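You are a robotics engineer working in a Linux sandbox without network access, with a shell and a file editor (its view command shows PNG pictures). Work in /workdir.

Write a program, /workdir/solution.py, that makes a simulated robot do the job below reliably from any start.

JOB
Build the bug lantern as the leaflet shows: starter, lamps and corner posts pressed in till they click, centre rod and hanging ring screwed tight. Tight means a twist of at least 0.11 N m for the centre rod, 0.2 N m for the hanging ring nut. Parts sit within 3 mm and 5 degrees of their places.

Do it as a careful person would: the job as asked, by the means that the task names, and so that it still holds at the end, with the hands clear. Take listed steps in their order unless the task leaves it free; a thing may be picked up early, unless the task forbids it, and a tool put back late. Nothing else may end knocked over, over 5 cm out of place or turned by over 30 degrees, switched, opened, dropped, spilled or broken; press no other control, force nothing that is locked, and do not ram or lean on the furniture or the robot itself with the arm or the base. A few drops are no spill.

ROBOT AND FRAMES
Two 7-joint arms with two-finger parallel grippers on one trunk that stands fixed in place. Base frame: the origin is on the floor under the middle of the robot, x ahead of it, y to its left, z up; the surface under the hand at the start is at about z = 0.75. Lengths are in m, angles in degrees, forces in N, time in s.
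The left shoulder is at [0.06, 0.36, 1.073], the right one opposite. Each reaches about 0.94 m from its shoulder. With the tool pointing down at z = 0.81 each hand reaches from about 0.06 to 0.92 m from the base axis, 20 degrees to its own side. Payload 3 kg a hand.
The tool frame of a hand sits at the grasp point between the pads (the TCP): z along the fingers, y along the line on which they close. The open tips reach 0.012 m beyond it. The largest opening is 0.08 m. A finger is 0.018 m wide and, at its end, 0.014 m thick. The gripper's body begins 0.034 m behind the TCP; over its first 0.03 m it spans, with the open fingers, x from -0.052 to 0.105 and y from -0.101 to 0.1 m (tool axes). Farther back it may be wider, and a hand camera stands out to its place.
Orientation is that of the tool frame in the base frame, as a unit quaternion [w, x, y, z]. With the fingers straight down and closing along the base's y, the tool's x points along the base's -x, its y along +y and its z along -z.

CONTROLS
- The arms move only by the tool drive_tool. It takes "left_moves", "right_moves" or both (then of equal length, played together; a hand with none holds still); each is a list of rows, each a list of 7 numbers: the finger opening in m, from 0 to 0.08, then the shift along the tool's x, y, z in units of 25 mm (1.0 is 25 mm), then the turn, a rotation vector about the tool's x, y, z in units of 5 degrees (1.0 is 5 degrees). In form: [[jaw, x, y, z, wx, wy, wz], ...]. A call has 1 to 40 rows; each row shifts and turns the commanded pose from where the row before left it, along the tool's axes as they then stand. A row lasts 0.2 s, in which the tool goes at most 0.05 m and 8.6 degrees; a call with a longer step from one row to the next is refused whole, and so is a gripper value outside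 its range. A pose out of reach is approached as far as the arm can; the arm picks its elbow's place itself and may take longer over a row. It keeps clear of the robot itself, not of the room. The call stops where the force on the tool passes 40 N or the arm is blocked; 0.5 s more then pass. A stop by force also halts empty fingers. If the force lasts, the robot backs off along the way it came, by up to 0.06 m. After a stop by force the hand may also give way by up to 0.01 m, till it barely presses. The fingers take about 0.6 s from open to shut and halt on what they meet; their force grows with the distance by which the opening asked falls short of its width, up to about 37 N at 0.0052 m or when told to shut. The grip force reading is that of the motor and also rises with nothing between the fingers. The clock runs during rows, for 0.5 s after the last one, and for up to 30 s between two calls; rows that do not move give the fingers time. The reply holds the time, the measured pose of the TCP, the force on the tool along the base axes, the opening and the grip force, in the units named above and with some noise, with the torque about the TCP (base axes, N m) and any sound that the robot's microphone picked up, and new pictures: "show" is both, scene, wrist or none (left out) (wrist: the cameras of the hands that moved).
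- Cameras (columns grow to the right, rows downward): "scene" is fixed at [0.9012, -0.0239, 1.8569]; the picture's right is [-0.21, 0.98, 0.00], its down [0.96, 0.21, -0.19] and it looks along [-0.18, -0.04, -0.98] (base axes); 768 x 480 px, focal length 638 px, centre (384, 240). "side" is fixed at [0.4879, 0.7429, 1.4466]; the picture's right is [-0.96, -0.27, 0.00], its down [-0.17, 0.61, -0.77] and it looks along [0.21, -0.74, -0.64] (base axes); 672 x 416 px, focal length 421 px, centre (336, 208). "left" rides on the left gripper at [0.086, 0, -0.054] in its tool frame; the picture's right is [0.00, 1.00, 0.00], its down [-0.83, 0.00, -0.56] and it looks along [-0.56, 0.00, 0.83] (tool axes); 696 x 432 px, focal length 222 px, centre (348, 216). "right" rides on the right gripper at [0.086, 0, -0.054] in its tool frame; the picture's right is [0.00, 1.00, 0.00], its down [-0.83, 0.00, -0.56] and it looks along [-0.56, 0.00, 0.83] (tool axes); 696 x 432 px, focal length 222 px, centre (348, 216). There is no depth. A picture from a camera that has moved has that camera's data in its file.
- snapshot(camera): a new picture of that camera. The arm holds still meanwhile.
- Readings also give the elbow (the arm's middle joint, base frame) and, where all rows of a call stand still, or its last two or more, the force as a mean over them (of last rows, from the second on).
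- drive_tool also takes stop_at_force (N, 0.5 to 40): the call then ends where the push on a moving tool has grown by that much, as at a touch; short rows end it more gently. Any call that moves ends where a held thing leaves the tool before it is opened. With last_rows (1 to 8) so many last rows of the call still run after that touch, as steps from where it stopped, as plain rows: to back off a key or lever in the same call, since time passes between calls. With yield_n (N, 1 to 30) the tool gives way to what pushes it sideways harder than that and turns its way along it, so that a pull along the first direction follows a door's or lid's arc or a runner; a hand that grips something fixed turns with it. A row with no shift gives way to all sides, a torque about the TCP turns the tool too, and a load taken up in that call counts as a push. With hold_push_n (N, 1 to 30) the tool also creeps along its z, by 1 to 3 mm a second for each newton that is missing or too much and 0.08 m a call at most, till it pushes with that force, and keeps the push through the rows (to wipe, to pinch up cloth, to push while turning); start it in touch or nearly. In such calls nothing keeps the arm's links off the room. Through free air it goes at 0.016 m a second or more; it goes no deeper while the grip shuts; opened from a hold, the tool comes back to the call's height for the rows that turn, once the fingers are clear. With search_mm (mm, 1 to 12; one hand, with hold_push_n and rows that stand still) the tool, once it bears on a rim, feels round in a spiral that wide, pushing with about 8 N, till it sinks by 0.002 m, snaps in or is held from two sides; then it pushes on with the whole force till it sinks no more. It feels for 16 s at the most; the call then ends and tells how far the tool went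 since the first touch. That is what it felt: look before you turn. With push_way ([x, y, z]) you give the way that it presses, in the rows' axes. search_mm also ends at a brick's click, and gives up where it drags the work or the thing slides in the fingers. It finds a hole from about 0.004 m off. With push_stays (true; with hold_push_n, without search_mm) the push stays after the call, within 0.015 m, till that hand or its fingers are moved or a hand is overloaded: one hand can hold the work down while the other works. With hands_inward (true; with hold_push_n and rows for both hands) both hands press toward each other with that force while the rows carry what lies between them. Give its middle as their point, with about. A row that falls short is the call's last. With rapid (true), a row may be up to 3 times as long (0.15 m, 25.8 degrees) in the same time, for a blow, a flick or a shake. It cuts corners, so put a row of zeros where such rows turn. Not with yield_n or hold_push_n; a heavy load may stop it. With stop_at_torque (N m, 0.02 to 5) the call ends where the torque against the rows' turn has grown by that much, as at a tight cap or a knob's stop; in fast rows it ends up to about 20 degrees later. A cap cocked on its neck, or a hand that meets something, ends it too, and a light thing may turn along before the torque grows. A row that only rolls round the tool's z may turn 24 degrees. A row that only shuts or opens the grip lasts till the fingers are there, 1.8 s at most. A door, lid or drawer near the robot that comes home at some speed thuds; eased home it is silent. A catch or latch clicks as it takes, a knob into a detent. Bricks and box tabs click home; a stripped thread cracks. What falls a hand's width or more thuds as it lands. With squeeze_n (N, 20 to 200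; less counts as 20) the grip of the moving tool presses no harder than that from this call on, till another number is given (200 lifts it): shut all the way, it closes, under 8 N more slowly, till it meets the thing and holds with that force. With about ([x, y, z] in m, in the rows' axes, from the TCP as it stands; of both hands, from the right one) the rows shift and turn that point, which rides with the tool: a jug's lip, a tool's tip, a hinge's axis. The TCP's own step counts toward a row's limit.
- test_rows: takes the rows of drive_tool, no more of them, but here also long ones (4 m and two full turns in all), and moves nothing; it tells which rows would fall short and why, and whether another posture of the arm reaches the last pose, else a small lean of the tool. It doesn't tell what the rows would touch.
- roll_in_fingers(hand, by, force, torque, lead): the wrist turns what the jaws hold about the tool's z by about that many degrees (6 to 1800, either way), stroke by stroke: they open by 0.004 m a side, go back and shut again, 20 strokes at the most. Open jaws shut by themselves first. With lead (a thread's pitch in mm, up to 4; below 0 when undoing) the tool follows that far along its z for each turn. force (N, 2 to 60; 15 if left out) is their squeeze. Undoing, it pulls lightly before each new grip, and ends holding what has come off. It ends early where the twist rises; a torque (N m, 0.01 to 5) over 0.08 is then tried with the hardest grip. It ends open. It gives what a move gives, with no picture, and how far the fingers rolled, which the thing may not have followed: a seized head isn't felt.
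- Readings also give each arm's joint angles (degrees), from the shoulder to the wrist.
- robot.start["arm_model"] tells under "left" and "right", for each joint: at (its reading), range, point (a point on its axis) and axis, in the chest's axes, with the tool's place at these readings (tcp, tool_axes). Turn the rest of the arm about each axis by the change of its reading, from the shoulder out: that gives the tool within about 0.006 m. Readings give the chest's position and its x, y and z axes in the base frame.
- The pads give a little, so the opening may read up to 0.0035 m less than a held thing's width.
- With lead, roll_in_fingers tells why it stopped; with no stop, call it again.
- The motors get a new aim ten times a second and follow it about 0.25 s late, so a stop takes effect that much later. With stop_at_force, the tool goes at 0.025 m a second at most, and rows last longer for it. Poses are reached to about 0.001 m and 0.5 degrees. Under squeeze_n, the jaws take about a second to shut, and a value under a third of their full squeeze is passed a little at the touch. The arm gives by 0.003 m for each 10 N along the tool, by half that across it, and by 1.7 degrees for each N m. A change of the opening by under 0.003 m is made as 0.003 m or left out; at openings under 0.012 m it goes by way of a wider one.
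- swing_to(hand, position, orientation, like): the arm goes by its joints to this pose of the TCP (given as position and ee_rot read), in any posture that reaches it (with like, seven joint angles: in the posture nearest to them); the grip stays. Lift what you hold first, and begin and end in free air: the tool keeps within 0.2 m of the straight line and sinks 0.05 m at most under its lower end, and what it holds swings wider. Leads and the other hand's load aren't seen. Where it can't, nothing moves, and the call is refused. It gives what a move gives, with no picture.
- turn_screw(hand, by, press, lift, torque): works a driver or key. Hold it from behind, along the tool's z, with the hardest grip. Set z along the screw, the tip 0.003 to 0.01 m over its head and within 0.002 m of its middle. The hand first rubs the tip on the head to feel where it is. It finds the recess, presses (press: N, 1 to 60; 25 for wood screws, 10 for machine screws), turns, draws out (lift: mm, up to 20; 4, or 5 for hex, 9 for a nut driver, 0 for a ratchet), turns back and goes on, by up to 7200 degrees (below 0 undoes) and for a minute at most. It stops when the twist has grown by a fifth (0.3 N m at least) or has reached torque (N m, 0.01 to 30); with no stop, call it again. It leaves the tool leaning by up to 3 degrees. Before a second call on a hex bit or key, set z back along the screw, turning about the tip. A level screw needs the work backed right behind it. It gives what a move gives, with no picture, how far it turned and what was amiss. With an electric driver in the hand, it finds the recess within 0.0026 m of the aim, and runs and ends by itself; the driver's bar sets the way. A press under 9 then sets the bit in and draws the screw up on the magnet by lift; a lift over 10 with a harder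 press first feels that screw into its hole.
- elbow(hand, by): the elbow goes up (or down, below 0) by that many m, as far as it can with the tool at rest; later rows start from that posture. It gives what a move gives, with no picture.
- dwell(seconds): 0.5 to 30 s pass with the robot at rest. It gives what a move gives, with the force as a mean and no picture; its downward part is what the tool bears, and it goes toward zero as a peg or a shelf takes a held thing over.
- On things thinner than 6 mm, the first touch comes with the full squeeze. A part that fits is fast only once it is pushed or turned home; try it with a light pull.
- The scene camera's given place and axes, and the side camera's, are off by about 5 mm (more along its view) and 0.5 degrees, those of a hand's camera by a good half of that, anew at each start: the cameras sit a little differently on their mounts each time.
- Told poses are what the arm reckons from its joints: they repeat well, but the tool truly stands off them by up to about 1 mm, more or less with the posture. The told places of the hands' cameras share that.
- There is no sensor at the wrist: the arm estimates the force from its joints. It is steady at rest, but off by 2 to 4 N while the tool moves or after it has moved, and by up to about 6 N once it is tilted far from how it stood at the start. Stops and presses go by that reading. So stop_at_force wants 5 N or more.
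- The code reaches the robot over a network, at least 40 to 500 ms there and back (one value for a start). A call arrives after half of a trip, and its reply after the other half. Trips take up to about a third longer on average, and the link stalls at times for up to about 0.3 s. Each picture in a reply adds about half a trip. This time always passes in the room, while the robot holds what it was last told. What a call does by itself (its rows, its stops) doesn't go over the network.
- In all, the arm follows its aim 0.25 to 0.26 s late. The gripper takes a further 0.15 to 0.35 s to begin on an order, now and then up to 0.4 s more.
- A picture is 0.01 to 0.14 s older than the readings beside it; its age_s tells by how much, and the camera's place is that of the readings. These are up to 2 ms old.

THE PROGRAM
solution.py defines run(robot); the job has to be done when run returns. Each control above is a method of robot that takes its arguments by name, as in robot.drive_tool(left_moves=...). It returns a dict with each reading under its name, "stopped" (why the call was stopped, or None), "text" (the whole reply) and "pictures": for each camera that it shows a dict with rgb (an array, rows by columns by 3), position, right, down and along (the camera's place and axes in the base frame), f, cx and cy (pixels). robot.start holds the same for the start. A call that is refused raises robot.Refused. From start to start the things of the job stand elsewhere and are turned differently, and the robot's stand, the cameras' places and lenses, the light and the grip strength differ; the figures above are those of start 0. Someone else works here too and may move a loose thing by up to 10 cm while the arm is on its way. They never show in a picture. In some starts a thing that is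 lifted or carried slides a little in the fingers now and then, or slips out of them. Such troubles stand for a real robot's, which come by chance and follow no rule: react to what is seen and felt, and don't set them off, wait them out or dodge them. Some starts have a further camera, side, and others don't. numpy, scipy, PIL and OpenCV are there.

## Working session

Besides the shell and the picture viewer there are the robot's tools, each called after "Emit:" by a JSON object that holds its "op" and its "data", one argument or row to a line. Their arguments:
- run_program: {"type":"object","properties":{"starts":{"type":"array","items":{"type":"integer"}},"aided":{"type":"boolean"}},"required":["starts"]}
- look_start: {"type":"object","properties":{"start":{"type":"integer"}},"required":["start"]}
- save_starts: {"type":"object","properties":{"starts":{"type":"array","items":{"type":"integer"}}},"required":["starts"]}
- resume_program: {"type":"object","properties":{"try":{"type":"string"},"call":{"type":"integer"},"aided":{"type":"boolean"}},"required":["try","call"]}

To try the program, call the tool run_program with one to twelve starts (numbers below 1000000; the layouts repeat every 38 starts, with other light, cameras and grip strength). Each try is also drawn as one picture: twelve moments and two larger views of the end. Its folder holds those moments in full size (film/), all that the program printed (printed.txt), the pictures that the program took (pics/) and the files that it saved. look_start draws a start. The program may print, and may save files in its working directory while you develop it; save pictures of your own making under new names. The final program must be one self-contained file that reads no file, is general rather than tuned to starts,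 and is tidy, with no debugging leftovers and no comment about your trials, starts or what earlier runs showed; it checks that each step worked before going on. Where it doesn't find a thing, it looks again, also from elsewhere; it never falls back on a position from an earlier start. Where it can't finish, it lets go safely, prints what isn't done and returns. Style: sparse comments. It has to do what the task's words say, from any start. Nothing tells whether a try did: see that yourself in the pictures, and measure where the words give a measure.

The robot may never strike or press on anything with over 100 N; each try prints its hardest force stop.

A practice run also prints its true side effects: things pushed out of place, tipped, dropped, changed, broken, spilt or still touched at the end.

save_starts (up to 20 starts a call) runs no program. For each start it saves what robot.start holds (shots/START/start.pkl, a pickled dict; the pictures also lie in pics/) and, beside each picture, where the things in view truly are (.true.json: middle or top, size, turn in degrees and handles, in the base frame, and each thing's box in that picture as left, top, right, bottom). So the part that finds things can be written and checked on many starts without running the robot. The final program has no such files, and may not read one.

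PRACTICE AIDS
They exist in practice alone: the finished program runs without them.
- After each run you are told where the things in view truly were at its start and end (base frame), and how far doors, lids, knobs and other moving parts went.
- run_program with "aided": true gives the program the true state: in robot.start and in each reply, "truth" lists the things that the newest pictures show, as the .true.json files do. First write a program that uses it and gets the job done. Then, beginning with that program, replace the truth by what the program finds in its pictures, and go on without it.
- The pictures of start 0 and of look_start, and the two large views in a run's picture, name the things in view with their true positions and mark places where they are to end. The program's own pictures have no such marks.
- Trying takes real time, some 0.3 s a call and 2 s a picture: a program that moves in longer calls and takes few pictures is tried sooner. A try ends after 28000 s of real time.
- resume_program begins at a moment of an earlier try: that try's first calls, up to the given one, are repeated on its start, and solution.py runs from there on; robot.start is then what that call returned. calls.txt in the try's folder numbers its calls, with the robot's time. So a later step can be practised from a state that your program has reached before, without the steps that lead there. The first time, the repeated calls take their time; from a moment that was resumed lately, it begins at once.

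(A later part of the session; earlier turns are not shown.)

```bash
cd /workdir; cat src/c_vision.py
```

```text
# ---------------------------------------------------------------- vision

MOUNT = frame([86.3, 0, -54.1], Y, unit(np.array([-0.8267, 0, -0.5627])), unit(np.array([-0.5627, 0, 0.8267])))
CREDIT, GOOD, SURE = 0.55, 0.78, 0.95

# Brightness, redness and blueness of each material against the table's wood (logarithms), with their spreads.
TINTS = {GREEN: (-0.6, -0.62, 0.12, 0.4, 0.12, 0.17), BLACK: (-1.2, -0.22, 0.33, 0.3, 0.1, 0.15),
         GREY: (0.1, -0.19, 0.29, 0.33, 0.06, 0.1), WOOD: (0.0, -0.01, 0.03, 0.35, 0.06, 0.11),
         VIOLET: (0.0, -0.08, 0.82, 0.35, 0.09, 0.17), BRASS: (-0.1, 0.0, -0.6, 0.45, 0.12, 0.24),
         RED: (-0.6, 0.5, 0.22, 0.4, 0.2, 0.18)}
TINT_OF = np.array([list(TINTS).index({CREAM: GREY, STEEL: GREY, WHITE: GREY, PAD: BLACK}.get(c, c)) for c in range(11)])


class Camera:
    def __init__(self):
        self.mount, self.wood = MOUNT, None


class View:
    """One picture. For a hand's camera it also knows the tool's pose and how far the fingers stood apart."""

    def __init__(self, picture, source, gap=None):
        self.source, self.gap, self.f = source, gap, picture['f']
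        self.centre = np.array([picture['cx'], picture['cy']]) - 0.5
        self.image = cv2.GaussianBlur(picture['rgb'].astype(np.float32), (0, 0), 0.6)
        self.size = np.array(self.image.shape[1::-1])
        axes = Rotation.from_matrix(np.column_stack([picture[k] for k in ('right', 'down', 'along')])).as_matrix()
        self.tool = frame(1000 * np.array(picture['position']), *axes.T) @ inv(MOUNT)
        self.blockers = [] if gap is None else [(PALM, self.tool)] + finger_bodies(self.tool, gap)
        if source.wood is None:
            pixels = self.project(np.column_stack([RNG.uniform([600, -500], [900, 500], (4000, 2)), np.full(4000, TABLE)]))
            colours = np.log(sample(self.image, pixels[self.shows(pixels)][None])[0] + 8)
            order = np.argsort(colours[:, 2] - colours[:, 0])
            source.wood = np.median(colours[order[:len(order) // 3]], axis=0)

    @property
    def camera(self):
        return self.tool @ self.source.mount

    def tints(self):
        """For each pixel, how likely it shows each material, in per cent."""
        r, g, b = np.moveaxis(np.log(self.image + 8) - self.source.wood, 2, 0).astype(np.float32)
        traits = (r + g + b) / 3, r - g, b - g
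        odds = np.array([(1 + sum(((traits[k] - t[k]) / t[k + 3]) ** 2 for k in range(3)) / 6) ** -4.5 for t in TINTS.values()])
        return (100 * odds / (odds.sum(0) + 1e-3)).astype(np.uint8)

    def open_area(self, bodies):
        """For each pixel, whether it sees down to the table or a tray past the hands and these bodies."""
        pixels = np.stack(np.meshgrid(*[np.arange(1.5, n, 4) for n in self.size]), -1)
        rays = self.rays(pixels.reshape(-1, 2))
        depth, _, _, owner = cast(self.camera[:3, 3], rays, self.blockers + bodies)
        free = (owner < 0) | (self.camera[2, 3] + depth * rays[:, 2] < TABLE + 12)
        return cv2.resize(cv2.erode(free.reshape(pixels.shape[:2]).astype(np.float32), np.ones((2, 2))), tuple(self.size))

    def project(self, points):
        p = apply(inv(self.camera), points)
        return self.centre + self.f * p[..., :2] / np.maximum(p[..., 2:], 1.0)

    def rays(self, pixels):
        return unit(np.insert((pixels - self.centre) / self.f, 2, 1.0, axis=-1)) @ self.camera[:3, :3].T

    def shows(self, pixels, margin=2):
        return ((pixels > margin) & (pixels < self.size - 1 - margin)).all(-1)


def sample(image, pixels, mode=cv2.INTER_LINEAR):
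    p = pixels.astype(np.float32)
    return cv2.remap(image, p[..., 0], p[..., 1], mode, borderMode=cv2.BORDER_REPLICATE)


def across(view, points, tangents):
    pixels = view.project(points)
    step = view.project(points + 0.5 * tangents) - pixels
    return pixels, unit(step)[:, ::-1] * [1, -1], 2 * np.linalg.norm(step, axis=1)


def outline(view, shape, T, others, most=450):
    """The shape's edge points that should show in the view, with the colour step across each and a weight."""
    origin = view.camera[:3, 3]
    edges = shape.edges
    sight = edges[:, 0] - apply(inv(T), origin)
    front = np.einsum('nkj,nj->nk', edges[:, 2:], sight) < 0
    sharp = np.einsum('nj,nj->n', edges[:, 2], edges[:, 3]) < 0.75
    edges = edges[(front[:, 0] != front[:, 1]) | (sharp & front[:, 0])]
    points = apply(T, edges[:, 0])
    pixels, normals, scale = across(view, points, edges[:, 1] @ T[:3, :3].T)
    keep = np.flatnonzero(view.shows(pixels) & (RNG.random(len(edges)) < 1.2 * scale))[:4 * most]
    edges, points, pixels, normals = edges[keep], points[keep], pixels[keep], normals[keep]
    probes = np.vstack([pixels, pixels - 0.9 * normals, pixels + 0.9 * normals])
    found = cast(origin, view.rays(probes), [(shape, T)] + others)
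    depth, colour, normal, owner = (a.reshape(3, len(edges), *a.shape[1:]) for a in found)
    distance = np.linalg.norm(points - origin, axis=1)
    seen = (depth[0] > distance - 1.2) & ((owner[1] == 0) | (owner[2] == 0))
    seen &= ~((owner[1:] != 0) & (depth[1:] < distance - 4)).any(0)
    step, mean = COLOURS[colour[2]] - COLOURS[colour[1]], COLOURS[colour[2]] + COLOURS[colour[1]]
    level = np.linalg.norm(mean, axis=1, keepdims=True)
    brighter = (step * mean).sum(1, keepdims=True) / level ** 2
    step = np.where(abs(brighter) > 0.25, step, step - brighter * mean)
    vague = (colour[1:] == STEEL).any(0) | ((colour[1:] == WHITE).any(0) & (abs(brighter[:, 0]) < 0.25))
    signed = (np.linalg.norm(step, axis=1) > 0.06 * level[:, 0]) & ~vague
    step = unit(step) * np.where(abs(brighter) > 0.25, 1.0, 1.8) * signed[:, None]
    crease = (normal[1] * normal[2]).sum(1) < 0.8
    weight = np.where(signed, 1.0, np.where(colour[1] != colour[2], 0.7, 0.3 * crease)) * seen
    keep = np.flatnonzero(weight)[:most]
    return edges[keep, :2], step[keep], weight[keep]


def peaks(view, pixels, normals, steps, reach):
    """Offsets and strengths of the clearest edges on a line across each pixel."""
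    offsets = np.arange(-2 * reach - 3, 2 * reach + 4) / 2
    profile = sample(view.image, pixels[:, None] + offsets[:, None] * normals[:, None], cv2.INTER_CUBIC)
    change = profile[:, 2:] - profile[:, :-2]
    signed = np.einsum('nmc,nc->nm', change, steps)
    slope = np.where(steps.any(1)[:, None], signed, np.linalg.norm(change, axis=2))
    a, b, c = slope[:, :-2], slope[:, 1:-1], slope[:, 2:]
    top = (b > a) & (b >= c) & (b > 0)
    place = offsets[2:-2] + top * 0.25 * (a - c) / np.minimum(a - 2 * b + c, -1e-6)
    relative = top * b / (np.linalg.norm(profile[:, 2:-2], axis=2) + 30)
    strength = relative ** 2 / (relative ** 2 + 0.035 ** 2)
    strength *= (0.55 + 0.45 * relative / (relative.max(1, keepdims=True) + 1e-6))
    best = np.argsort(-strength, axis=1)[:, :2 + reach // 2]
    return np.take_along_axis(place, best, 1), np.take_along_axis(strength, best, 1)


def nearest(moves, places, strengths, blur):
    error = places - moves[..., None]
    match = strengths * np.exp(-0.5 * (error / blur) ** 2)
    k = match.argmax(-1)[..., None]
    return np.take_along_axis(error, k, -1)[..., 0], np.take_along_axis(match, k, -1)[..., 0]


def fit(shape, T, views, others, sigma, about=None, blocked=True):
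    """Moves the shape onto the edges in the views. sigma says how far off it may be along and round the axes
    of the frame `about`. Returns the pose, the share of its edges that were found and the information matrix."""
    about = T @ shift(shape.middle) if about is None else about
    sigma = np.asarray(sigma, float)
    start, d, quality, information = inv(about) @ T, np.zeros(6), 0.0, np.zeros((6, 6))
    lines = None
    for stage in range(3):
        F = about @ twist(d * sigma)
        T = F @ start
        if stage < 2:
            lines = [(v, *outline(v, shape, T, others + (v.blockers if blocked else []), 600 // (len(views) + 1)))
                     for v in views]
            lines = [line for line in lines if len(line[1]) > 5]
        if not lines:
            return T, 0.0, information
        rows = []
        for view, edges, steps, weight in lines:
            points = apply(T, edges[:, 0])
            pixels, normals, _ = across(view, points, edges[:, 1] @ T[:3, :3].T)
            moved = [points + 0.1 * a for a in about[:3, :3].T]
            moved += [points + np.radians(0.1) * np.cross(a, points - F[:3, 3]) for a in about[:3, :3].T]
            rows.append((view, pixels, normals, steps, 10 * ((view.project(np.array(moved)) - pixels) * normals).sum(2).T))
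        raw = np.vstack([r[4] for r in rows])
        J, weight = raw * sigma, np.concatenate([line[3] for line in lines])
        spread = np.percentile(np.linalg.norm(J, axis=1), 85)
        reach = int(np.clip(2.5 * spread, 3, 24)) if stage == 0 else 3
        places, strengths = (np.vstack(a) for a in zip(*[peaks(*r[:4], reach) for r in rows]))
        weight = weight / weight.sum()
        tries, blurs = np.zeros((1, 6)), [1.2, 0.9, 0.7, 0.7, 0.7]
        if stage == 0:
            blur = np.clip(spread / 4, 1.0, 2.5)
            grid = np.arange(-reach, reach + 0.1, 0.5)
            table = nearest(np.tile(grid[:, None], len(J)), places, strengths, blur)[1]
            tries = RNG.normal(size=(2500, 6)) * RNG.uniform(0.4, 1.3, (2500, 1)) * (sigma > 0)
            cells = np.clip(np.rint(2 * (tries @ J.T + reach)), 0, len(grid) - 1).astype(int)
            score = table[cells, np.arange(len(J))] @ weight - 0.004 * (tries ** 2).sum(1)
            tries = np.vstack([np.zeros(6), tries[np.argsort(-score)[:15]]])
            blurs = np.geomspace(blur, 0.8, 7)
        for blur in blurs:
            error, match = nearest(tries @ J.T, places, strengths, blur)
            w = 250 * match * weight
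            H = np.einsum('kn,ni,nj->kij', w, J, J, optimize=True) + np.eye(6)
            tries = tries + np.linalg.solve(H, ((w * error) @ J - tries - d)[..., None])[..., 0]
        match = nearest(tries @ J.T, places, strengths, 0.8)[1]
        k = np.argmax(match @ weight - 0.004 * ((tries + d) ** 2).sum(1))
        d, quality = d + tries[k], match[k] @ weight
        information = raw.T @ (raw * (250 * match[k] * weight)[:, None])
    return about @ twist(d * sigma) @ start, quality, information


def colour_match(shape, T, views, others):
    """How well the pictures' colours agree with the shape where it should show."""
    points = apply(T, shape.skin[RNG.integers(len(shape.skin), size=300)] * 0.9 + 0.1 * shape.middle)
    tints, odds = [], []
    for view in views:
        pixels = view.project(points)
        pixels = pixels[view.shows(pixels)]
        _, colour, _, owner = cast(view.camera[:3, 3], view.rays(pixels), [(shape, T)] + others + view.blockers)
        column, row = np.rint(pixels[owner == 0]).astype(int).T
        tints += list(TINT_OF[colour[owner == 0]])
        odds += list(view.tints[TINT_OF[colour[owner == 0]], row, column] / 100)
    tints, odds = np.array(tints), np.array(odds)
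    return np.average(odds, weights=np.bincount(tints)[tints] ** -0.5) if len(odds) > 15 else 0.0


def marks(shape, T):
    """Points in the shape with their tints, and points round it, as rows of x, y, z, tint and weight."""
    low, high = apply(T, shape.skin).min(0), apply(T, shape.skin).max(0)
    aims = apply(T, shape.skin[RNG.integers(len(shape.skin), size=900)] * 0.93 + 0.07 * shape.middle)
    eye = (low + high) / 2 + [-170, 0, 300]
    rays = unit(aims - eye)
    depth, colour, _, owner = cast(eye, rays, [(shape, T)])
    points, tints = (eye + rays * depth[:, None])[owner == 0], TINT_OF[colour[owner == 0]]
    share = np.bincount(tints)[tints] ** -0.8 * np.where(tints == TINT_OF[GREY], 0.25, 1)
    pick = RNG.choice(len(points), 48, p=share / share.sum())
    rows = np.column_stack([points[pick, :2], 5 * np.rint(points[pick, 2] / 5), tints[pick], np.full(48, 1 / 48)])
    flat = apply(T, shape.skin)[:, :2]
    rim = cv2.convexHull(flat.astype(np.float32))[:, 0].astype(float)
    rim = np.vstack([rim, rim[:1]])
    length = np.r_[0, np.cumsum(np.linalg.norm(np.diff(rim, axis=0), axis=1))]
    rim = np.column_stack([np.interp(np.linspace(0, length[-1], 24, endpoint=False), length, c) for c in rim.T])
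    rim += 9 * unit(np.roll(rim, -1, 0) - np.roll(rim, 1, 0))[:, ::-1] * [1, -1]
    main = np.bincount(tints[pick]).argmax()
    return np.vstack([rows, np.column_stack([rim, np.full((24, 3), [10, main, -0.9 / 24])])])


def seeds(kind, views, region, others):
    """The poses on the table within the region (x0, x1, y0, y1) whose colours suit the kind best."""
    cell, pad = 2.5, int(kind.shape.radius / 2.5) + 8
    xs, ys = (np.arange(a - pad * cell, b + pad * cell, cell) for a, b in (region[:2], region[2:]))
    size = len(xs) - 2 * pad, len(ys) - 2 * pad
    marked = [marks(kind.shape, rest) for rest in kind.rests]
    wanted, areas = np.unique(np.vstack(marked)[:, 2:4], axis=0), [view.open_area(others) for view in views]
    charts, found = {}, []
    for z in np.unique(wanted[:, 0]):
        tints = wanted[wanted[:, 0] == z, 1].astype(int)
        level, odds, weight = np.stack(np.broadcast_arrays(xs[:, None], ys, TABLE + 2 + z), -1), 0.02, 0.15
        for view, area in zip(views, areas):
            pixels = view.project(level)
            seen = view.shows(pixels) * sample(area, pixels)
            odds, weight = odds + seen / 100 * [sample(view.tints[tint], pixels) for tint in tints], weight + seen
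        charts.update({(z, tint): cv2.GaussianBlur(chart / weight, (0, 0), 0.8) for tint, chart in zip(tints, odds)})
    for rest, rows in zip(kind.rests, marked):
        for yaw in np.arange(-kind.swivel, kind.swivel, 90 / int(kind.shape.radius / 10 + 3)):
            score = np.zeros(size, np.float32)
            cells = np.rint(apply(turn(Z, yaw), rows[:, :3])[:, :2] / cell).astype(int) + pad
            for (i, j), (_, _, z, tint, share) in zip(cells, rows):
                score += share * charts[z, tint][i:i + size[0], j:j + size[1]]
            tops = np.argwhere(score == cv2.dilate(score, np.ones((9, 9))))
            tops = tops[np.argsort(-score[tuple(tops.T)])[:4]]
            found += [(score[i, j], shift(xs[i + pad], ys[j + pad], TABLE + 2) @ turn(Z, yaw) @ rest) for i, j in tops]
    found.sort(key=lambda f: -f[0])
    return [T for score, T in found if score > 0.5 * found[0][0]]


def alike(kind, A, B, distance, angle):
    if np.linalg.norm(apply(A, kind.shape.middle) - apply(B, kind.shape.middle)) > distance:
        return False
    return max(np.trace((A @ S)[:3, :3].T @ B[:3, :3]) for S in kind.turns) > 1 + 2 * np.cos(np.radians(angle))


def clearest(views, shape, T, others, count=3):
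    """The views that show most of the shape."""
    points = apply(T, shape.skin[RNG.integers(len(shape.skin), size=60)] * 0.9 + 0.1 * shape.middle)

    def merit(view):
        pixels = view.project(points)
        depth, _, _, owner = cast(view.camera[:3, 3], view.rays(pixels), [(shape, T)] + others + view.blockers)
        return ((owner == 0) * view.shows(pixels) / depth).sum()

    return views if len(views) <= count else sorted(views, key=merit)[-count:]


def settle(kind, T, views, others, side, height=0.3, tilt=0.1):
    """Fits a resting thing that may be so far off sideways, in height and in tilt. Returns its pose and credit."""
    shape = kind.shape
    about, views = shift(apply(T, shape.middle)), clearest(views, shape, T, others)
    T, quality, _ = fit(shape, T, views, others, [side, side, height, tilt, tilt, 60 * side / shape.radius], about)
    return T, quality / kind.quality * min(1.0, 0.25 + colour_match(shape, T, views, others))


def track(kind, T, views, others, sides=(1.5, 4, 9)):
    """Fits a resting thing near its pose, casting wider until it shows clearly."""
    best, tilt = (T, 0.0), kind.rocks if abs(T[2, 2]) < 0.5 else 0.1
    for side in sides:
        found = settle(kind, T, views, others, side, 0.3 + tilt / 8, tilt)
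        if side > 2:
            found = settle(kind, found[0], views, others, 1.2, 0.3, tilt / 2)
        best = found if found[1] > best[1] + 0.04 else best
        if best[1] > SURE:
            break
    return best


def search(kind, views, region, others, taken=()):
    """The likeliest pose of a thing of this kind in the region, away from the poses already taken."""
    tried, best, radius = [], (None, 0.0), kind.shape.radius
    spacing = 8 + np.ptp(kind.shape.skin[:, :2], axis=0).min() / 2
    for T in seeds(kind, views, region, others):
        nearby = [S for S in tried if alike(kind, T, S, radius, 180)]
        if (len(nearby) > 5 or any(alike(kind, T, S, 8 + radius / 20, 20) for S in nearby)
                or any(alike(kind, T, S, spacing, 180) for S in taken)):
            continue
        tried.append(T)
        T, _ = settle(kind, T, views, others, 3 + radius / 35, 1.5, 60 / radius)
        T, credit = settle(kind, T, views, others, 1.8, 1, 60 / radius)
        if credit > best[1] and not any(alike(kind, T, S, spacing, 180) for S in taken):
            best = T, credit
        if len(tried) >= (4 if best[1] > SURE + 0.15 else 8 if best[1] > GOOD else 20):
            break
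    return best


def calibrate(views, base=None):
    """Finds how a hand's camera sits on its mount, from the fingers and, if it is known, the base in its pictures."""
    source, terms = views[0].source, []

    def term(view, T, information, about, doubt):
        spread = np.linalg.inv(information + 1e-3 * np.eye(6)) + np.diag(np.square(doubt))
        return view.tool, inv(view.camera) @ about, inv(T) @ about, np.linalg.cholesky(np.linalg.inv(spread)).T

    def misses(d):
        mount, moved = MOUNT @ twist(d[:6]), twist(np.r_[d[6:9], 0, 0, d[9]])
        rows = [W @ untwist(inv(tool @ mount @ seen) @ (base @ moved if on_base else tool) @ local)
                for on_base, (tool, seen, local, W) in terms]
        return np.concatenate(rows + [d[:6] / [3, 3, 3, 0.3, 0.3, 0.3], d[6:] / [9, 9, 0.7, 9]])

    for view in views:
        pair, T = finger_pair(view.gap), view.tool
        for sigma in ([3, 3, 3, 0.1, 0.1, 0.1], [1, 1, 1, 0.2, 0.2, 0.2]):
            T, quality, information = fit(pair, T, [view], [], sigma, view.tool, blocked=False)
        if quality > 0.6:
            terms.append((False, term(view, T, information, T, [0.9, 0.3, 1.0, 0.08, 0.5, 0.08])))
        if base is not None:
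            about = base @ shift(0, 0, 35)
            T, quality, information = fit(BASE, base, [view], [], [2, 2, 1, 0.25, 0.25, 0.7], about)
            if quality > 0.35:
                terms.append((True, term(view, T, information, T @ shift(0, 0, 35), [0.5, 0.5, 0.5, 0.1, 0.1, 0.1])))
    source.mount = MOUNT @ twist(least_squares(misses, np.zeros(10), loss='soft_l1').x[:6])
```

```bash
cd /workdir; cat src/d_hand.py src/e_plan.py
```

```text
# ---------------------------------------------------------------- arms and hands

class Setback(Exception):
    """A step did not go as planned."""


class Missing(Setback):
    """A search of the whole table came to nothing."""


class Arm:
    """One arm's kinematics, for many postures at once."""

    def __init__(self, start, name):
        model = start['arm_model'][name]
        chest = frame(1000 * np.array(start['chest position']), *start['chest axes'])
        self.zero = np.array(model['at'], float)
        self.points = apply(chest, 1000 * np.array(model['point']))
        self.axes = unit(np.array(model['axis']) @ chest[:3, :3].T)
        self.tool = chest @ frame(1000 * np.array(model['tcp']), *model['tool_axes'])
        self.low, self.high = (np.array(model['range']) + [9, -9]).T
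        self.low[3] = 34

    def forward(self, joints):
        """The tool's pose, and a point and the direction of each joint's axis."""
        R, t, points, axes = np.tile(np.eye(3), (len(joints), 1, 1)), np.zeros((len(joints), 3)), [], []
        for p, a, angle in zip(self.points, self.axes, np.radians(joints - self.zero).T[:, :, None, None]):
            points.append(R @ p + t)
            axes.append(R @ a)
            K = np.cross(np.eye(3), a)
            R = R @ (np.eye(3) + np.sin(angle) * K + (1 - np.cos(angle)) * K @ K)
            t = points[-1] - R @ p
        T = np.tile(np.eye(4), (len(joints), 1, 1))
        T[:, :3, :3], T[:, :3, 3] = R, t
        return T @ self.tool, np.stack(points, 1), np.stack(axes, 1)

    def guess(self, goals):
        reach = goals[:, :3, 3] - 200 * goals[:, :3, 2] - self.points[0]
        joints = np.tile([0.0, 30, 0, 80, 0, 70, 0], (len(goals), 1))
        joints[:, 0] = np.degrees(np.arctan2(reach[:, 1], reach[:, 0])) * np.sign(self.axes[0, 2])
        T, _, axes = self.forward(joints)
        rest = Rotation.from_matrix(goals[:, :3, :3] @ T[:, :3, :3].transpose(0, 2, 1)).as_quat()
        roll = 2 * np.degrees(np.arctan2((rest[:, :3] * axes[:, 6]).sum(1), rest[:, 3]))
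        middle = (self.low[6] + self.high[6]) / 2
        joints[:, 6] = np.clip(middle + wrap(roll - middle), self.low[6], self.high[6])
        return joints

    def solve(self, goals, joints=None):
        """Joint angles for the goals, and by how much the tool then misses each."""
        joints = self.guess(goals) if joints is None else np.tile(joints, (len(goals), 1))
        for _ in range(30):
            T, points, axes = self.forward(joints)
            swing = Rotation.from_matrix(goals[:, :3, :3] @ T[:, :3, :3].transpose(0, 2, 1)).as_rotvec()
            error = np.hstack([goals[:, :3, 3] - T[:, :3, 3], 300 * swing])
            if abs(error).max() < 0.05:
                break
            J = np.concatenate([np.cross(axes, T[:, None, :3, 3] - points), 300 * axes], 2)
            for _ in range(2):
                step = np.degrees(J @ np.linalg.solve(J.transpose(0, 2, 1) @ J + 100 * np.eye(6), error[..., None]))[..., 0]
                J = J * ~((joints <= self.low) & (step < 0) | (joints >= self.high) & (step > 0))[..., None]
            step /= np.maximum(1, abs(step).max(1, keepdims=True) / 15)
            joints = np.clip(joints + step, self.low, self.high)
        return joints, np.linalg.norm(error, axis=1)

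    def knuckles(self, joints):
        """Middles of balls of radius LINK that cover the wrist and the forearm."""
        T, points, axes = self.forward(joints)
        wrist, back = points[:, 5], unit(points[:, 3] - points[:, 5])
        balls = [wrist + d * back + s * axes[:, 5] for d in (0, 90, 180, 280) for s in (-40, 40)]
        return np.stack(balls + [(wrist + T[:, :3, 3] - 207 * T[:, :3, 2]) / 2], 1)


class Hand:
    def __init__(self, robot, name):
        self.robot, self.name, self.side = robot, name, 1 if name == 'left' else -1
        self.arm, self.camera, self.jaw = Arm(robot.start, name), Camera(), 80.0
        self.part = self.grip = self.source = self.taken = None
        self.clicks = 0
        self.read(robot.start)

    def read(self, reply):
        w, x, y, z = reply[self.name + '_ee_rot']
        self.pose = frame(1000 * np.array(reply[self.name + '_position']), *Rotation.from_quat([x, y, z, w]).as_matrix().T)
        self.joints = np.array(reply[self.name + '_joint angles'])
        self.gap = 1000 * reply[self.name + '_finger_gap']
        self.force = np.array(reply[self.name + '_wrist_force'])
        self.torque = np.array(reply[self.name + '_torque'])
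        self.stopped = reply['stopped'] or ''
        self.clicks += 'snap' in str(reply.get('heard'))

    def rows(self, poses, stride=45.0):
        rows, here = [], self.pose
        for goal in poses:
            d = untwist(inv(here) @ goal)
            count = int(max(np.linalg.norm(d[:3]) / stride, np.linalg.norm(d[3:]) / 8.2)) + 1
            rows += [np.r_[d[:3] @ turn(d[3:], k / count)[:3, :3], d[3:]] / count for k in range(count)]
            here = goal
        return rows

    def scaled(self, rows):
        jaw = min(float(self.jaw), 80) / 1000
        return {self.name + '_moves': [[jaw, *(row / [25, 25, 25, 5, 5, 5]).tolist()] for row in rows]}

    def drive(self, rows, still=0, **options):
        """Plays the rows. Returns whether a stop that was asked for ended them."""
        rows = list(rows) + [np.zeros(6)] * still
        for first in range(0, len(rows), 40):
            self.read(self.robot.drive_tool(**self.scaled(rows[first:first + 40]), **options))
            if 'left the tool' in self.stopped or (self.stopped and not options):
                raise Setback(f'the {self.name} hand {self.stopped}')
            if self.stopped:
                return True
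        return False

    def move(self, *poses, stride=45.0, still=0, **options):
        return self.drive(self.rows(poses, stride), still, **options)

    def lift(self, height):
        self.move(above(self.pose, height), still=2)

    def roll(self, angle):
        count = int(abs(angle) / 23) + 1
        self.drive([np.r_[np.zeros(5), angle / count]] * count)

    def lower(self, goal, beyond, slack, force=6):
        """Comes down to the goal or until something bears. Returns how far above the goal it ended."""
        for _ in range(4):
            before = self.pose[2, 3]
            stopped = self.move(above(goal, -beyond), stop_at_force=force)
            if not stopped or self.pose[2, 3] - goal[2, 3] < slack or before - self.pose[2, 3] < 1:
                break
        return self.pose[2, 3] - goal[2, 3]

    def feel(self):
        """Feels round for the opening that the held part stands over."""
        self.drive([], 6, hold_push_n=9, search_mm=5, push_way=(-self.pose[2, :3]).tolist())

    def press(self, clicks, idle):
        """Pushes straight down, giving way sideways, until there has been a further click."""
        start, pushed = self.pose[:3, 3], np.zeros(3)
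        while self.clicks == clicks and pushed[2] > -45:
            spare = 39 - np.linalg.norm(self.force)
            step = np.r_[np.clip(0.15 * (self.force - idle)[:2], -1, 1), -9 if spare < 2 else -min(3, spare / 2.5)]
            pushed += step
            if self.move(shift(step) @ self.pose, stop_at_force=40):
                return
        self.move(shift(self.pose[:3, 3] - start - pushed) @ self.pose)

    def tug(self):
        """Whether the held part stays where it is under a light pull."""
        self.drive([], 2)
        before = self.pose[2, 3]
        self.lift(4)
        rise = self.pose[2, 3] - before
        note('  tug', round(rise, 2))  # dev
        self.lift(-4)
        return rise < 2.5

    def swing(self, goal):
        x, y, z, w = Rotation.from_matrix(goal[:3, :3]).as_quat().tolist()
        like = self.arm.solve(goal[None])[0][0].tolist()
        self.read(self.robot.swing_to(hand=self.name, position=(goal[:3, 3] / 1000).tolist(), orientation=[w, x, y, z], like=like))
        self.drive([], 2)

    def falls_short(self, poses):
        rows = self.rows(poses)
        return len(rows) <= 40 and 'short by' in self.robot.test_rows(**self.scaled(rows))['text']

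    def open(self, width):
        self.jaw = width
        self.drive([], 1)

    def look(self):
        view = View(self.robot.snapshot(camera=self.name)['pictures'][self.name], self.camera, self.gap)
        self.pose = view.tool
        return view

    def bodies(self):
        return [(BODY, self.pose)] + finger_bodies(self.pose, self.gap)


# ---------------------------------------------------------------- planning

THREAD, PITCH = 6.0, 1.0
FIRST_TURN, STROKE, NUDGE = 60.0, 180.0, 20.0
FREE_RUN = 360 * THREAD / PITCH - NUDGE
HOVER = 55.0


@dataclass(eq=False)
class Thing:
    """Its place is in the frame of its holder (a hand or another thing) if it has one; None while it is lost."""
    kind: Kind
    place: np.ndarray = None
    holder: object = None
    done: bool = False
    turned: float = 0.0
    twists: tuple = ()

    @property
    def pose(self):
        return self.place if self.holder is None else self.holder.pose @ self.place

    @property
    def known(self):
        return self.place is not None and (not isinstance(self.holder, Thing) or self.holder.known)

    @property
    def tight(self):
        """Whether the last twists that it took show it to be tight; the fewer they are, the more they must show."""
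        return any(np.mean(self.twists[-n:]) > self.kind.tight * (1 + 0.55 / np.sqrt(n)) for n in range(2, len(self.twists) + 1))

    def put(self, pose, holder=None):
        self.holder, self.place = holder, pose if holder is None else inv(holder.pose) @ pose


@dataclass(eq=False)
class Grip:
    """tool is the tool's pose in the part's frame. The jaws come at it turned by skew, and square it up as they shut.
    With a drag (x, y, angle) the fingertips only press on the part."""
    tool: np.ndarray
    spot: Spot
    cost: float
    skew: float = 0.0
    drag: tuple = None

    def at(self, pose):
        tool = pose @ self.tool
        return spun(tool, tool[:3, 3], Z, self.skew) if self.skew else tool

    @property
    def opening(self):
        return min(80.0, self.spot.width + 12 + abs(self.skew) / 2.5)

    @property
    def release(self):
        return self.spot.width + 6


@dataclass(eq=False)
class Placing:
    """seat is the part's pose in the holder's frame; the hand lets go when the part is `early` mm above it."""
    holder: Thing
    seat: np.ndarray
    early: float
    cost: float


@functools.cache
def hand_volume(gap):
    """The boxes of the fingers and those of the rest of the hand."""
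    fingers = np.array(FINGER_BOXES) + [0, 0, gap / 2, gap / 2, 0, 0]
    return np.vstack([fingers, fingers[:, [0, 1, 3, 2, 4, 5]] * [1, 1, -1, -1, 1, 1]]), np.array(HAND_BOXES) + [-2, 2] * 3


def room(points, tool, gap, most=12.0):
    """How far the hand at this pose stays from the points, up to `most`."""
    local = tool[:3, :3].T.astype(np.float32) @ points.T - (tool[:3, 3] @ tool[:3, :3]).astype(np.float32)[:, None]
    local = local[:, (local[2] < 11 + most) & (abs(local[0]) < 116 + most) & (abs(local[1]) < 106 + most)]
    fingers, body = hand_volume(round(gap))
    for boxes, p in ((fingers, local[:, abs(local[0]) < 10 + most]), (body, local[:, local[2] < most - 32])):
        x, y, z = (np.maximum(boxes[:, 2 * k, None] - p[k], p[k] - boxes[:, 2 * k + 1, None]) for k in range(3))
        most = np.maximum(np.maximum(x, y), z).min(initial=most)
    return float(most)


def headroom(tool, gap):
    """The heights of the fingers and of the rest of the hand above the table."""
    return [(boxes.reshape(-1, 3, 2) * tool[2, :3, None]).min(2).sum(1).min() + tool[2, 3] - TABLE for boxes in hand_volume(round(gap))]


def skin_of(bodies):
    return np.vstack([apply(T, shape.skin) for shape, T in bodies] or [np.zeros(3)]).astype(np.float32)


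def pointing(target, way, lean):
    """A pose at the target whose camera and wrist lie toward the horizontal direction `way`."""
    return shift(target) @ turn(Z, np.degrees(np.arctan2(way[1], way[0]))) @ turn(Y, lean) @ turn(X, 180)


def dragged(tool, move):
    """The stages of a shift along x and y with a turn about the tool, as transforms in the base frame."""
    return [shift(s * move[0], s * move[1], 0) @ spun(UP, tool[:3, 3], Z, s * move[2]) for s in np.arange(1, 9) / 8]


def all_grips(kind, pose=UP):
    level = np.cross(Z, pose[:3, 2]) @ pose[:3, :3]
    levelled = turn(Z, np.degrees(np.arctan2(level[1], level[0])) if np.linalg.norm(level) > 0.3 else 0)
    leans = [turn(Y, lean) @ turn(X, 180) for lean in (*range(-180, 180, 15), -127, -53, -10, 10, 53, 127)]
    return [Grip(shift(spot.x, 0, spot.z) @ (levelled if spot.spins is ROUND else UP) @ spin @ lean, spot, spot.cost)
            for spot in kind.spots for spin in spot.spins for lean in leans]


def standing(kind, grip, leeway):
    """How the part has to be tilted for the hand to stand it up with this grip; None if that cannot be done.
    With leeway the hand may let go so much higher, and lean so much farther."""
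    for tilt in (0, kind.rights):
        pose = turn(unit(np.cross(Z, grip.tool[:3, 2])), tilt)
        tool = above(pose, TABLE - apply(pose, kind.shape.skin)[:, 2].min()) @ grip.tool
        fingers, body = headroom(tool, grip.release)
        if angle_between(tool[:3, 2], -Z) < 56 + leeway and max(2 - fingers, 8 - body) < leeway:
            return pose
    return None


class Planner:
    def __init__(self, hands, things):
        self.hands, self.things, self.failed = hands, things, []
        self.base, self.rack, self.tray, self.leaflet, *self.parts = things

    def other(self, hand):
        return self.hands[hand is self.hands[0]]

    def bodies(self, *without):
        return [(t.kind.shape, t.pose) for t in self.things if t.known and t not in without and t.holder not in without]

    def has_failed(self, hand, pose):
        """Whether the hand has come to grief at this pose, or over it."""
        return any(h is hand and np.linalg.norm((T - pose)[:2, 3]) + apart(T, pose)[1] < 8 and -5 < (T - pose)[2, 3] < 130
                   for h, T in self.failed)

    def strain(self, hand, tools, gaps, points, stroke=0.0, lean=64.0):
        """How awkward each pose is for the hand, coming down from above; infinite where it cannot be done."""
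        leans = angle_between(tools[:, :3, 2], -Z)
        costs, upright = np.full(len(tools), np.inf), np.flatnonzero(leans < lean)
        if not len(upright):
            return costs
        keys = np.c_[tools[upright].reshape(-1, 16), gaps[upright]].round(2) + 0.0
        _, first, back = np.unique(keys, axis=0, return_index=True, return_inverse=True)
        poses, gaps = tools[upright[first]], gaps[upright[first]]
        joints, miss = hand.arm.solve(poses)
        end, balls = joints[:, 6] - hand.side * stroke, hand.arm.knuckles(joints)
        links = np.minimum(cKDTree(points).query(balls, distance_upper_bound=LINK + 30)[0], balls[..., 2] - TABLE).min(1) - LINK
< truncated lines 336-343 >
...free = 0.0 if fingers < 1 or self.has_failed(hand, poses[i]) else min(body, 12.0)
            for height in (0, 14, 40):
                free = room(near, above(poses[i], height), gaps[i], free) if free > 0.5 else free
            found[i] += 6 / (free + 0.5) + 12 / (links[i] + 4) if free > 0.5 else np.inf
        costs[upright] = found[back.ravel()] + leans[upright] / 30 + np.maximum(0, leans[upright] - 50) / 5
        return costs

    @staticmethod
    def floor(part, pose):
        return apply(pose, part.kind.shape.skin)[:, 2].min() - TABLE

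    def reaches(self, part, skews=(18, -18, 30, -30)):
        """The grips on a resting part that come from above with level jaws and keep off its support."""
        pose, floor, grips = part.pose, self.floor(part, part.pose), []
        for grip in all_grips(part.kind, pose):
            tool = pose @ grip.tool
            if tool[2, 2] < -0.45 and abs(tool[2, 1]) < 0.14:
                finger = headroom(tool, grip.opening)[0]
                lift = max(0, floor + 2.2 - finger)
                turns = (0, *skews) if grip.spot.amid and abs(pose[2, 2]) < 0.2 else (0,)
                grips += [Grip(inv(pose) @ above(tool, lift + extra), grip.spot, grip.cost + extra / 3 + (skew / 9) ** 2, skew)
                          for extra in (0, 4)[:1 + (finger < floor + 8)] if lift + extra < 14 for skew in turns]
        return grips

    @staticmethod
    def touches(part):
        """Ways to set the fingertips on the back of a lying part: close together at its foot, or apart along it."""
        pose, shape, grips = part.pose, part.kind.shape, []
        skin, sideways = apply(pose, shape.skin), unit(np.cross(pose[:3, 2], Z))
        for (z, gap), yaw in itertools.product(((12, 4), (61, 20), (78, 20)), range(0, 360, 30)):
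            askew, point, way = abs(wrap(yaw, 180)), apply(pose, [0, 0, z]), apply(turn(Z, yaw), sideways)
            if abs(pose[2, 2]) < 0.3 and z < 2 * shape.middle[2] and (gap < 10 or askew < 45):
                top = skin[np.linalg.norm((skin - point)[:, :2], axis=1) < gap / 2 + 18, 2].max()
                grips += [Grip(inv(pose) @ pointing([*(point - short * way)[:2], top + 3], way, -lean) @ shift(8.75, 0, -10),
                               Spot(0, z, gap - 12, [yaw]), 55 + short + abs(lean - 45) / 5 + askew / 45)
                          for lean in (30, 45, 52) for short in (0, 4, 8)]
        return grips

    def drags(self, hand, part):
        """Ways to drag a part that lies beyond any grip to where it can be gripped, or at least toward there."""
        start, points, skin = part.pose, skin_of(self.bodies(part)), apply(part.pose, part.kind.shape.skin[::8])
        tree = cKDTree(points[points[:, 2] > TABLE + self.floor(part, start) + 2, :2])
        least = min(8, tree.query(skin[:, :2])[0].min() - 1)

        def hardship(T):
            ends = (apply(T @ start, np.outer([0.25, 1.75], part.kind.shape.middle)) - hand.arm.points[0])[:, :2]
            remote = np.maximum(np.linalg.norm(ends, axis=1), 750) - 100 * abs(unit(ends) @ (T @ start)[:2, 2])
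            return remote.min() - np.minimum(tree.query(apply(T, skin)[:, :2])[0], 35).mean()

        touches, found, now = {}, [], hardship(UP)
        for touch in self.ranked(hand, self.touches(part), part):
            touches.setdefault((touch.spot.z, *touch.spot.spins), touch)
        for touch in list(touches.values())[:6]:
            tool = start @ touch.tool
            moves = RNG.uniform([-70, -90, -70], [30, 90, 70], (150, 3)) * RNG.uniform(0.4, 1, (150, 3))
            stages = np.array([dragged(tool, move) for move in moves])
            clear = tree.query(skin @ stages[..., :2, :3].swapaxes(2, 3) + stages[..., None, :2, 3])[0].min((1, 2)) > least
            clear &= hand.arm.solve(stages[:, -1] @ tool, hand.arm.solve(tool[None])[0])[1] < 1
            moves, stages = moves[clear], stages[clear]
            costs = self.strain(hand, (stages[:, 3::4] @ tool).reshape(-1, 4, 4), np.full(2 * len(moves), touch.opening), points)
            found += [(replace(touch, cost=touch.cost + cost / 2 + np.linalg.norm(move) / 40, drag=tuple(move)), T, now - hardship(T))
                      for move, T, cost in zip(moves, stages[:, -1], costs.reshape(-1, 2).max(1)) if cost < np.inf]
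        ways, onward = [], self.prospects(hand, part, self.reaches(part)) if found else []
        for way, T, gain in sorted(found, key=lambda f: f[0].cost - f[2] / 3)[:30]:
            part.put(T @ start)
            ways += [replace(way, cost=way.cost + g.cost / 4) for g in self.ranked(hand, onward, part)[:1]]
            ways += [replace(way, cost=way.cost + 100 - gain / 3)] if gain > 8 else []
        part.put(start)
        return ways

    def ranked(self, hand, grips, part, stroke=0.0):
        """Those of the grips that the hand can take on the part, easiest first."""
        costs = self.strain(hand, np.reshape([g.at(part.pose) for g in grips], (-1, 4, 4)),
                            np.array([g.opening for g in grips]), skin_of(self.bodies()), stroke)
        return sorted((replace(g, cost=g.cost + c) for g, c in zip(grips, costs) if c < np.inf), key=lambda g: g.cost)

    def picks(self, hand, part):
        return self.ranked(hand, self.reaches(part), part)

    def placings(self, hand, part, grips, holder, seats=None):
        """For each grip, the easiest way to set the part into a free seat of the base or the rack, or None."""
        kind, taken = part.kind, [t.place[:3, 3] for t in self.things if t.holder is holder]
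        seats = seats or [seat @ S for seat in (kind.seats if holder is self.base else RACK_SLOTS.get(kind.name, ()))
                          for S in kind.turns if all(np.linalg.norm(seat[:3, 3] - p) > 12 for p in taken)]
        ways = list(itertools.product(seats, (0, 4, 7) if kind.shape is GRID else (0,)))
        if not ways or not grips:
            return [None] * len(grips)
        gaps, points = np.repeat([g.release for g in grips], len(ways)), skin_of(self.bodies(part))
        poses, tools = np.array([above(holder.pose @ seat, early) for seat, early in ways]), np.array([g.tool for g in grips])
        costs = np.max([self.strain(hand, (poses @ turn(Z, -angle) @ tools[:, None]).reshape(-1, 4, 4), gaps, points, lean=kind.lean)
                        for angle in (0, FIRST_TURN)[:1 + (kind.fastening == 'screw')]], 0).reshape(len(grips), -1)
        far_first = [-0.01, 0.04 * hand.side * (kind.shape is LAMP), 0]
        costs += [3 + early / 7 + holder.pose[:3, :3] @ seat[:3, 3] @ far_first for seat, early in ways]
        if kind.fastening == 'press':
            costs += np.maximum(0, angle_between(abs(tools[:, :3, 2]), Z) - 20)[:, None] / 2
            costs[np.linalg.norm(tools[:, :2, 3], axis=1) > 7] = np.inf
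        return [Placing(holder, *ways[row.argmin()], row.min()) if row.min() < np.inf else None for row in costs]

    def prospects(self, hand, part, grips):
        """The grips, costed by what follows: a seat, standing the part up or just turning it round."""
        leans = [angle_between((part.pose @ g.tool)[:3, 2], -Z) for g in grips]
        return [replace(g, cost=g.cost + (p.cost if p else 50 + lean / 5 if standing(part.kind, g, 2) is None else 25))
                for g, p, lean in zip(grips, self.placings(hand, part, grips, self.base), leans) if p or part.holder is None]

    def choose_pick(self, parts):
        """The part, hand and grip that lead to a seat most easily."""
        pairs = list(itertools.product(parts, self.hands))
        ways = [(part, hand, g) for part, hand in pairs for g in self.prospects(hand, part, self.picks(hand, part))]
        if all(g.cost > 50 for _, _, g in ways):
            ways += [(part, hand, g) for part, hand in pairs if part.holder is None for g in self.drags(hand, part)]
        if not ways:
            self.failed.clear()
            raise Setback(f'there is no way to take the {parts[0].kind.name}')
        return min(ways, key=lambda way: way[2].cost)

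    def grounded(self, thing, pose, within=5.0, tilt=8.0):
        """The pose set down flat on the table or in the tray beneath it, if it is nearly so."""
        shape = thing.kind.shape
        middle = apply(pose, shape.middle)
        up = max((pose[:3, :3] @ rest[2, :3] for rest in thing.kind.rests), key=lambda up: up[2])
        if angle_between(up, Z) < tilt:
            pose = spun(pose, middle, unit(np.cross(up, Z)), angle_between(up, Z))
        in_tray = thing in self.parts and any((abs(apply(inv(t.pose), middle)[:2]) < [124, 164]).all()
                                              for t in (self.rack, self.tray) if t.known)
        drop = apply(pose, shape.skin)[:, 2].min() - TABLE - 4 * in_tray
        return above(pose, -drop * (drop < within))

    def free_places(self, hand, rest, points):
        """Poses like the given one, in every yaw, in which the held part would lie clear of everything."""
        part, shape, tree = hand.part, hand.part.kind.shape, cKDTree(points[points[:, 2] > TABLE + 6, :2])
        (x, right, _), left = self.tray.pose[:3, 3], self.rack.pose[1, 3]
        sites = np.array(list(itertools.product(x + np.arange(shape.radius - 100, 200, 12), np.arange(right - 144, left + 145, 12), [TABLE])))
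        far = np.maximum(np.linalg.norm((sites - hand.arm.points[0])[:, :2], axis=1) - 700, 0)
        for yaw in range(0, 360, 20):
            lying = turn(Z, yaw) @ shift(-apply(rest, shape.middle)) @ rest
            free = tree.query(sites[:, None, :2] + apply(lying, shape.skin[::len(shape.skin) // 40])[:, :2])[0].min(1)
            merit = np.where((free > 9) & (far < 150), np.minimum(free, 45) - far / 5 + 6 * RNG.random(len(sites)), -np.inf)
            for _ in range(3):
                if merit.max() > -np.inf:
                    site = sites[merit.argmax()]
                    merit[np.linalg.norm(sites - site, axis=1) < 45] = -np.inf
                    T = self.grounded(part, shift(site) @ lying, 100)
                    fingers, body = headroom(T @ hand.grip.tool, hand.grip.release)
                    yield above(T, max(0, self.floor(part, T) + 2 - fingers, 8 - body))

    def laying(self, hand):
        """The pose in which to set the held part down so that it is easiest to go on from there."""
        part, points = hand.part, skin_of(self.bodies(hand.part))
        held, best = part.place, (np.inf, None)
        for rest in (hand.source, standing(part.kind, hand.grip, 7)):
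            if rest is None:
                continue
            poses, onward = list(self.free_places(hand, rest, points)), {}
            costs = self.strain(hand, np.reshape(poses, (-1, 4, 4)) @ hand.grip.tool, np.full(len(poses), hand.grip.release), points)
            for i in np.flatnonzero(costs < np.inf):
                part.put(self.grounded(part, poses[i], 100, 30))
                onward = onward or {h: self.prospects(h, part, self.reaches(part, ())) for h in self.hands}
                after = [g.cost for h in self.hands for g in self.ranked(h, onward[h], part)]
                best = min(best, (costs[i] / 2 + min(after, default=100) + RNG.random(), poses[i]), key=lambda way: way[0])
        part.place, part.holder = held, hand
        return best[1]

    def wrench(self, part, spot, leans, span):
        """The hand and grip for turning a started part through the span."""
        grips = [Grip(shift(0, 0, spot.z) @ spin @ turn(Y, lean) @ turn(X, 180), spot, 0.0) for spin in spot.spins for lean in leans]
        ends, ways = part.pose @ turn(Z, -span) @ np.array([g.tool for g in grips]), []
        for hand in self.hands:
            costs = self.strain(hand, ends, np.full(len(ends), grips[0].opening), skin_of(self.bodies(part)))
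            costs += apart(hand.pose, part.pose)[0] / 200
            ways += [(hand, g) for g in self.ranked(hand, [replace(g, cost=c) for g, c in zip(grips, costs)], part, span)]
        if all(g.cost == np.inf for _, g in ways):
            self.failed.clear()
            raise Setback(f'there is no way to turn the {part.kind.name}')
        return min(ways, key=lambda way: way[1].cost)

    def arm_room(self, hand, poses, joints, stance=None):
        """How far the hand and its arm stay from the other one, as that stands or at the given pose and joint angles."""
        other = self.other(hand)
        pose, angles = stance or (other.pose, other.joints)
        load = [(other.part.kind.shape, other.part.pose)] if other.part else []
        points = skin_of([(BODY, pose)] + finger_bodies(pose, other.gap) + load)[::4]
        mine, theirs = hand.arm.knuckles(joints).reshape(-1, 3), other.arm.knuckles(angles[None])[0]
        hand_to_arm = min(room(theirs.astype(np.float32), T, 80, 100 + LINK) for T in poses) - LINK
        arm_to_arm = np.linalg.norm(mine[:, None] - theirs, axis=2).min() - 2 * LINK
        if hand.part:
            carried = skin_of([(hand.part.kind.shape, T @ hand.part.place) for T in poses])[::5]
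            hand_to_arm = min(hand_to_arm, room(carried, pose, 80, 100))
        return min(hand_to_arm, arm_to_arm, cKDTree(points).query(mine)[0].min() - LINK,
                   *[room(points, T, 80, 100) for T in poses])

    def route(self, hand, goal, berth=35.0):
        """Poses that lead up, across and down to the goal, clear of everything; None if there are none."""
        points = skin_of(self.bodies(*[h.part for h in self.hands if h.part]))
        tree, load = cKDTree(points), apply(hand.part.place, hand.part.kind.shape.skin[::3]) if hand.part else np.zeros((1, 3))
        for level in max(hand.pose[2, 3], goal[2, 3]) + np.arange(0, 260, 25):
            a, b = (above(T, level - T[2, 3]) for T in (hand.pose, goal))
            first, last = hand.arm.solve(a[None], hand.joints), hand.arm.solve(b[None])
            steps = np.linspace(0, 1, 60)[:, None]
            joints = first[0] + steps * (last[0] - first[0])
            poses = hand.arm.forward(joints)[0]
            ends = [untwist(inv(P) @ T) * (miss < 2) for P, T, miss in ((poses[0], a, first[1]), (poses[-1], b, last[1]))]
            poses = np.array([P @ twist(ends[0] + s * (ends[1] - ends[0])) for P, s in zip(poses, steps)])
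            length = np.r_[0, np.cumsum([max(np.divide(apart(*pair), (44, 8))) for pair in zip(poses, poses[1:])])]
            keep = np.searchsorted(length, np.linspace(0, length[-1], int(1.25 * length[-1]) + 2) - 1e-9)
            poses, joints = poses[keep], joints[keep]
            if (tree.query(np.vstack([apply(T, load) for T in poses]), distance_upper_bound=30)[0].min() > 22
                    and tree.query(hand.arm.knuckles(joints), distance_upper_bound=LINK + 30)[0].min() > LINK + 15
                    and all(room(points, T, 80, 20) >= 20 for T in poses)):
                joints = np.vstack([joints, hand.arm.solve(goal[None], joints[-1])[0]])
                return [*poses, goal] if self.arm_room(hand, [*poses[1:], goal], joints[1:]) > berth else None
        return None
```

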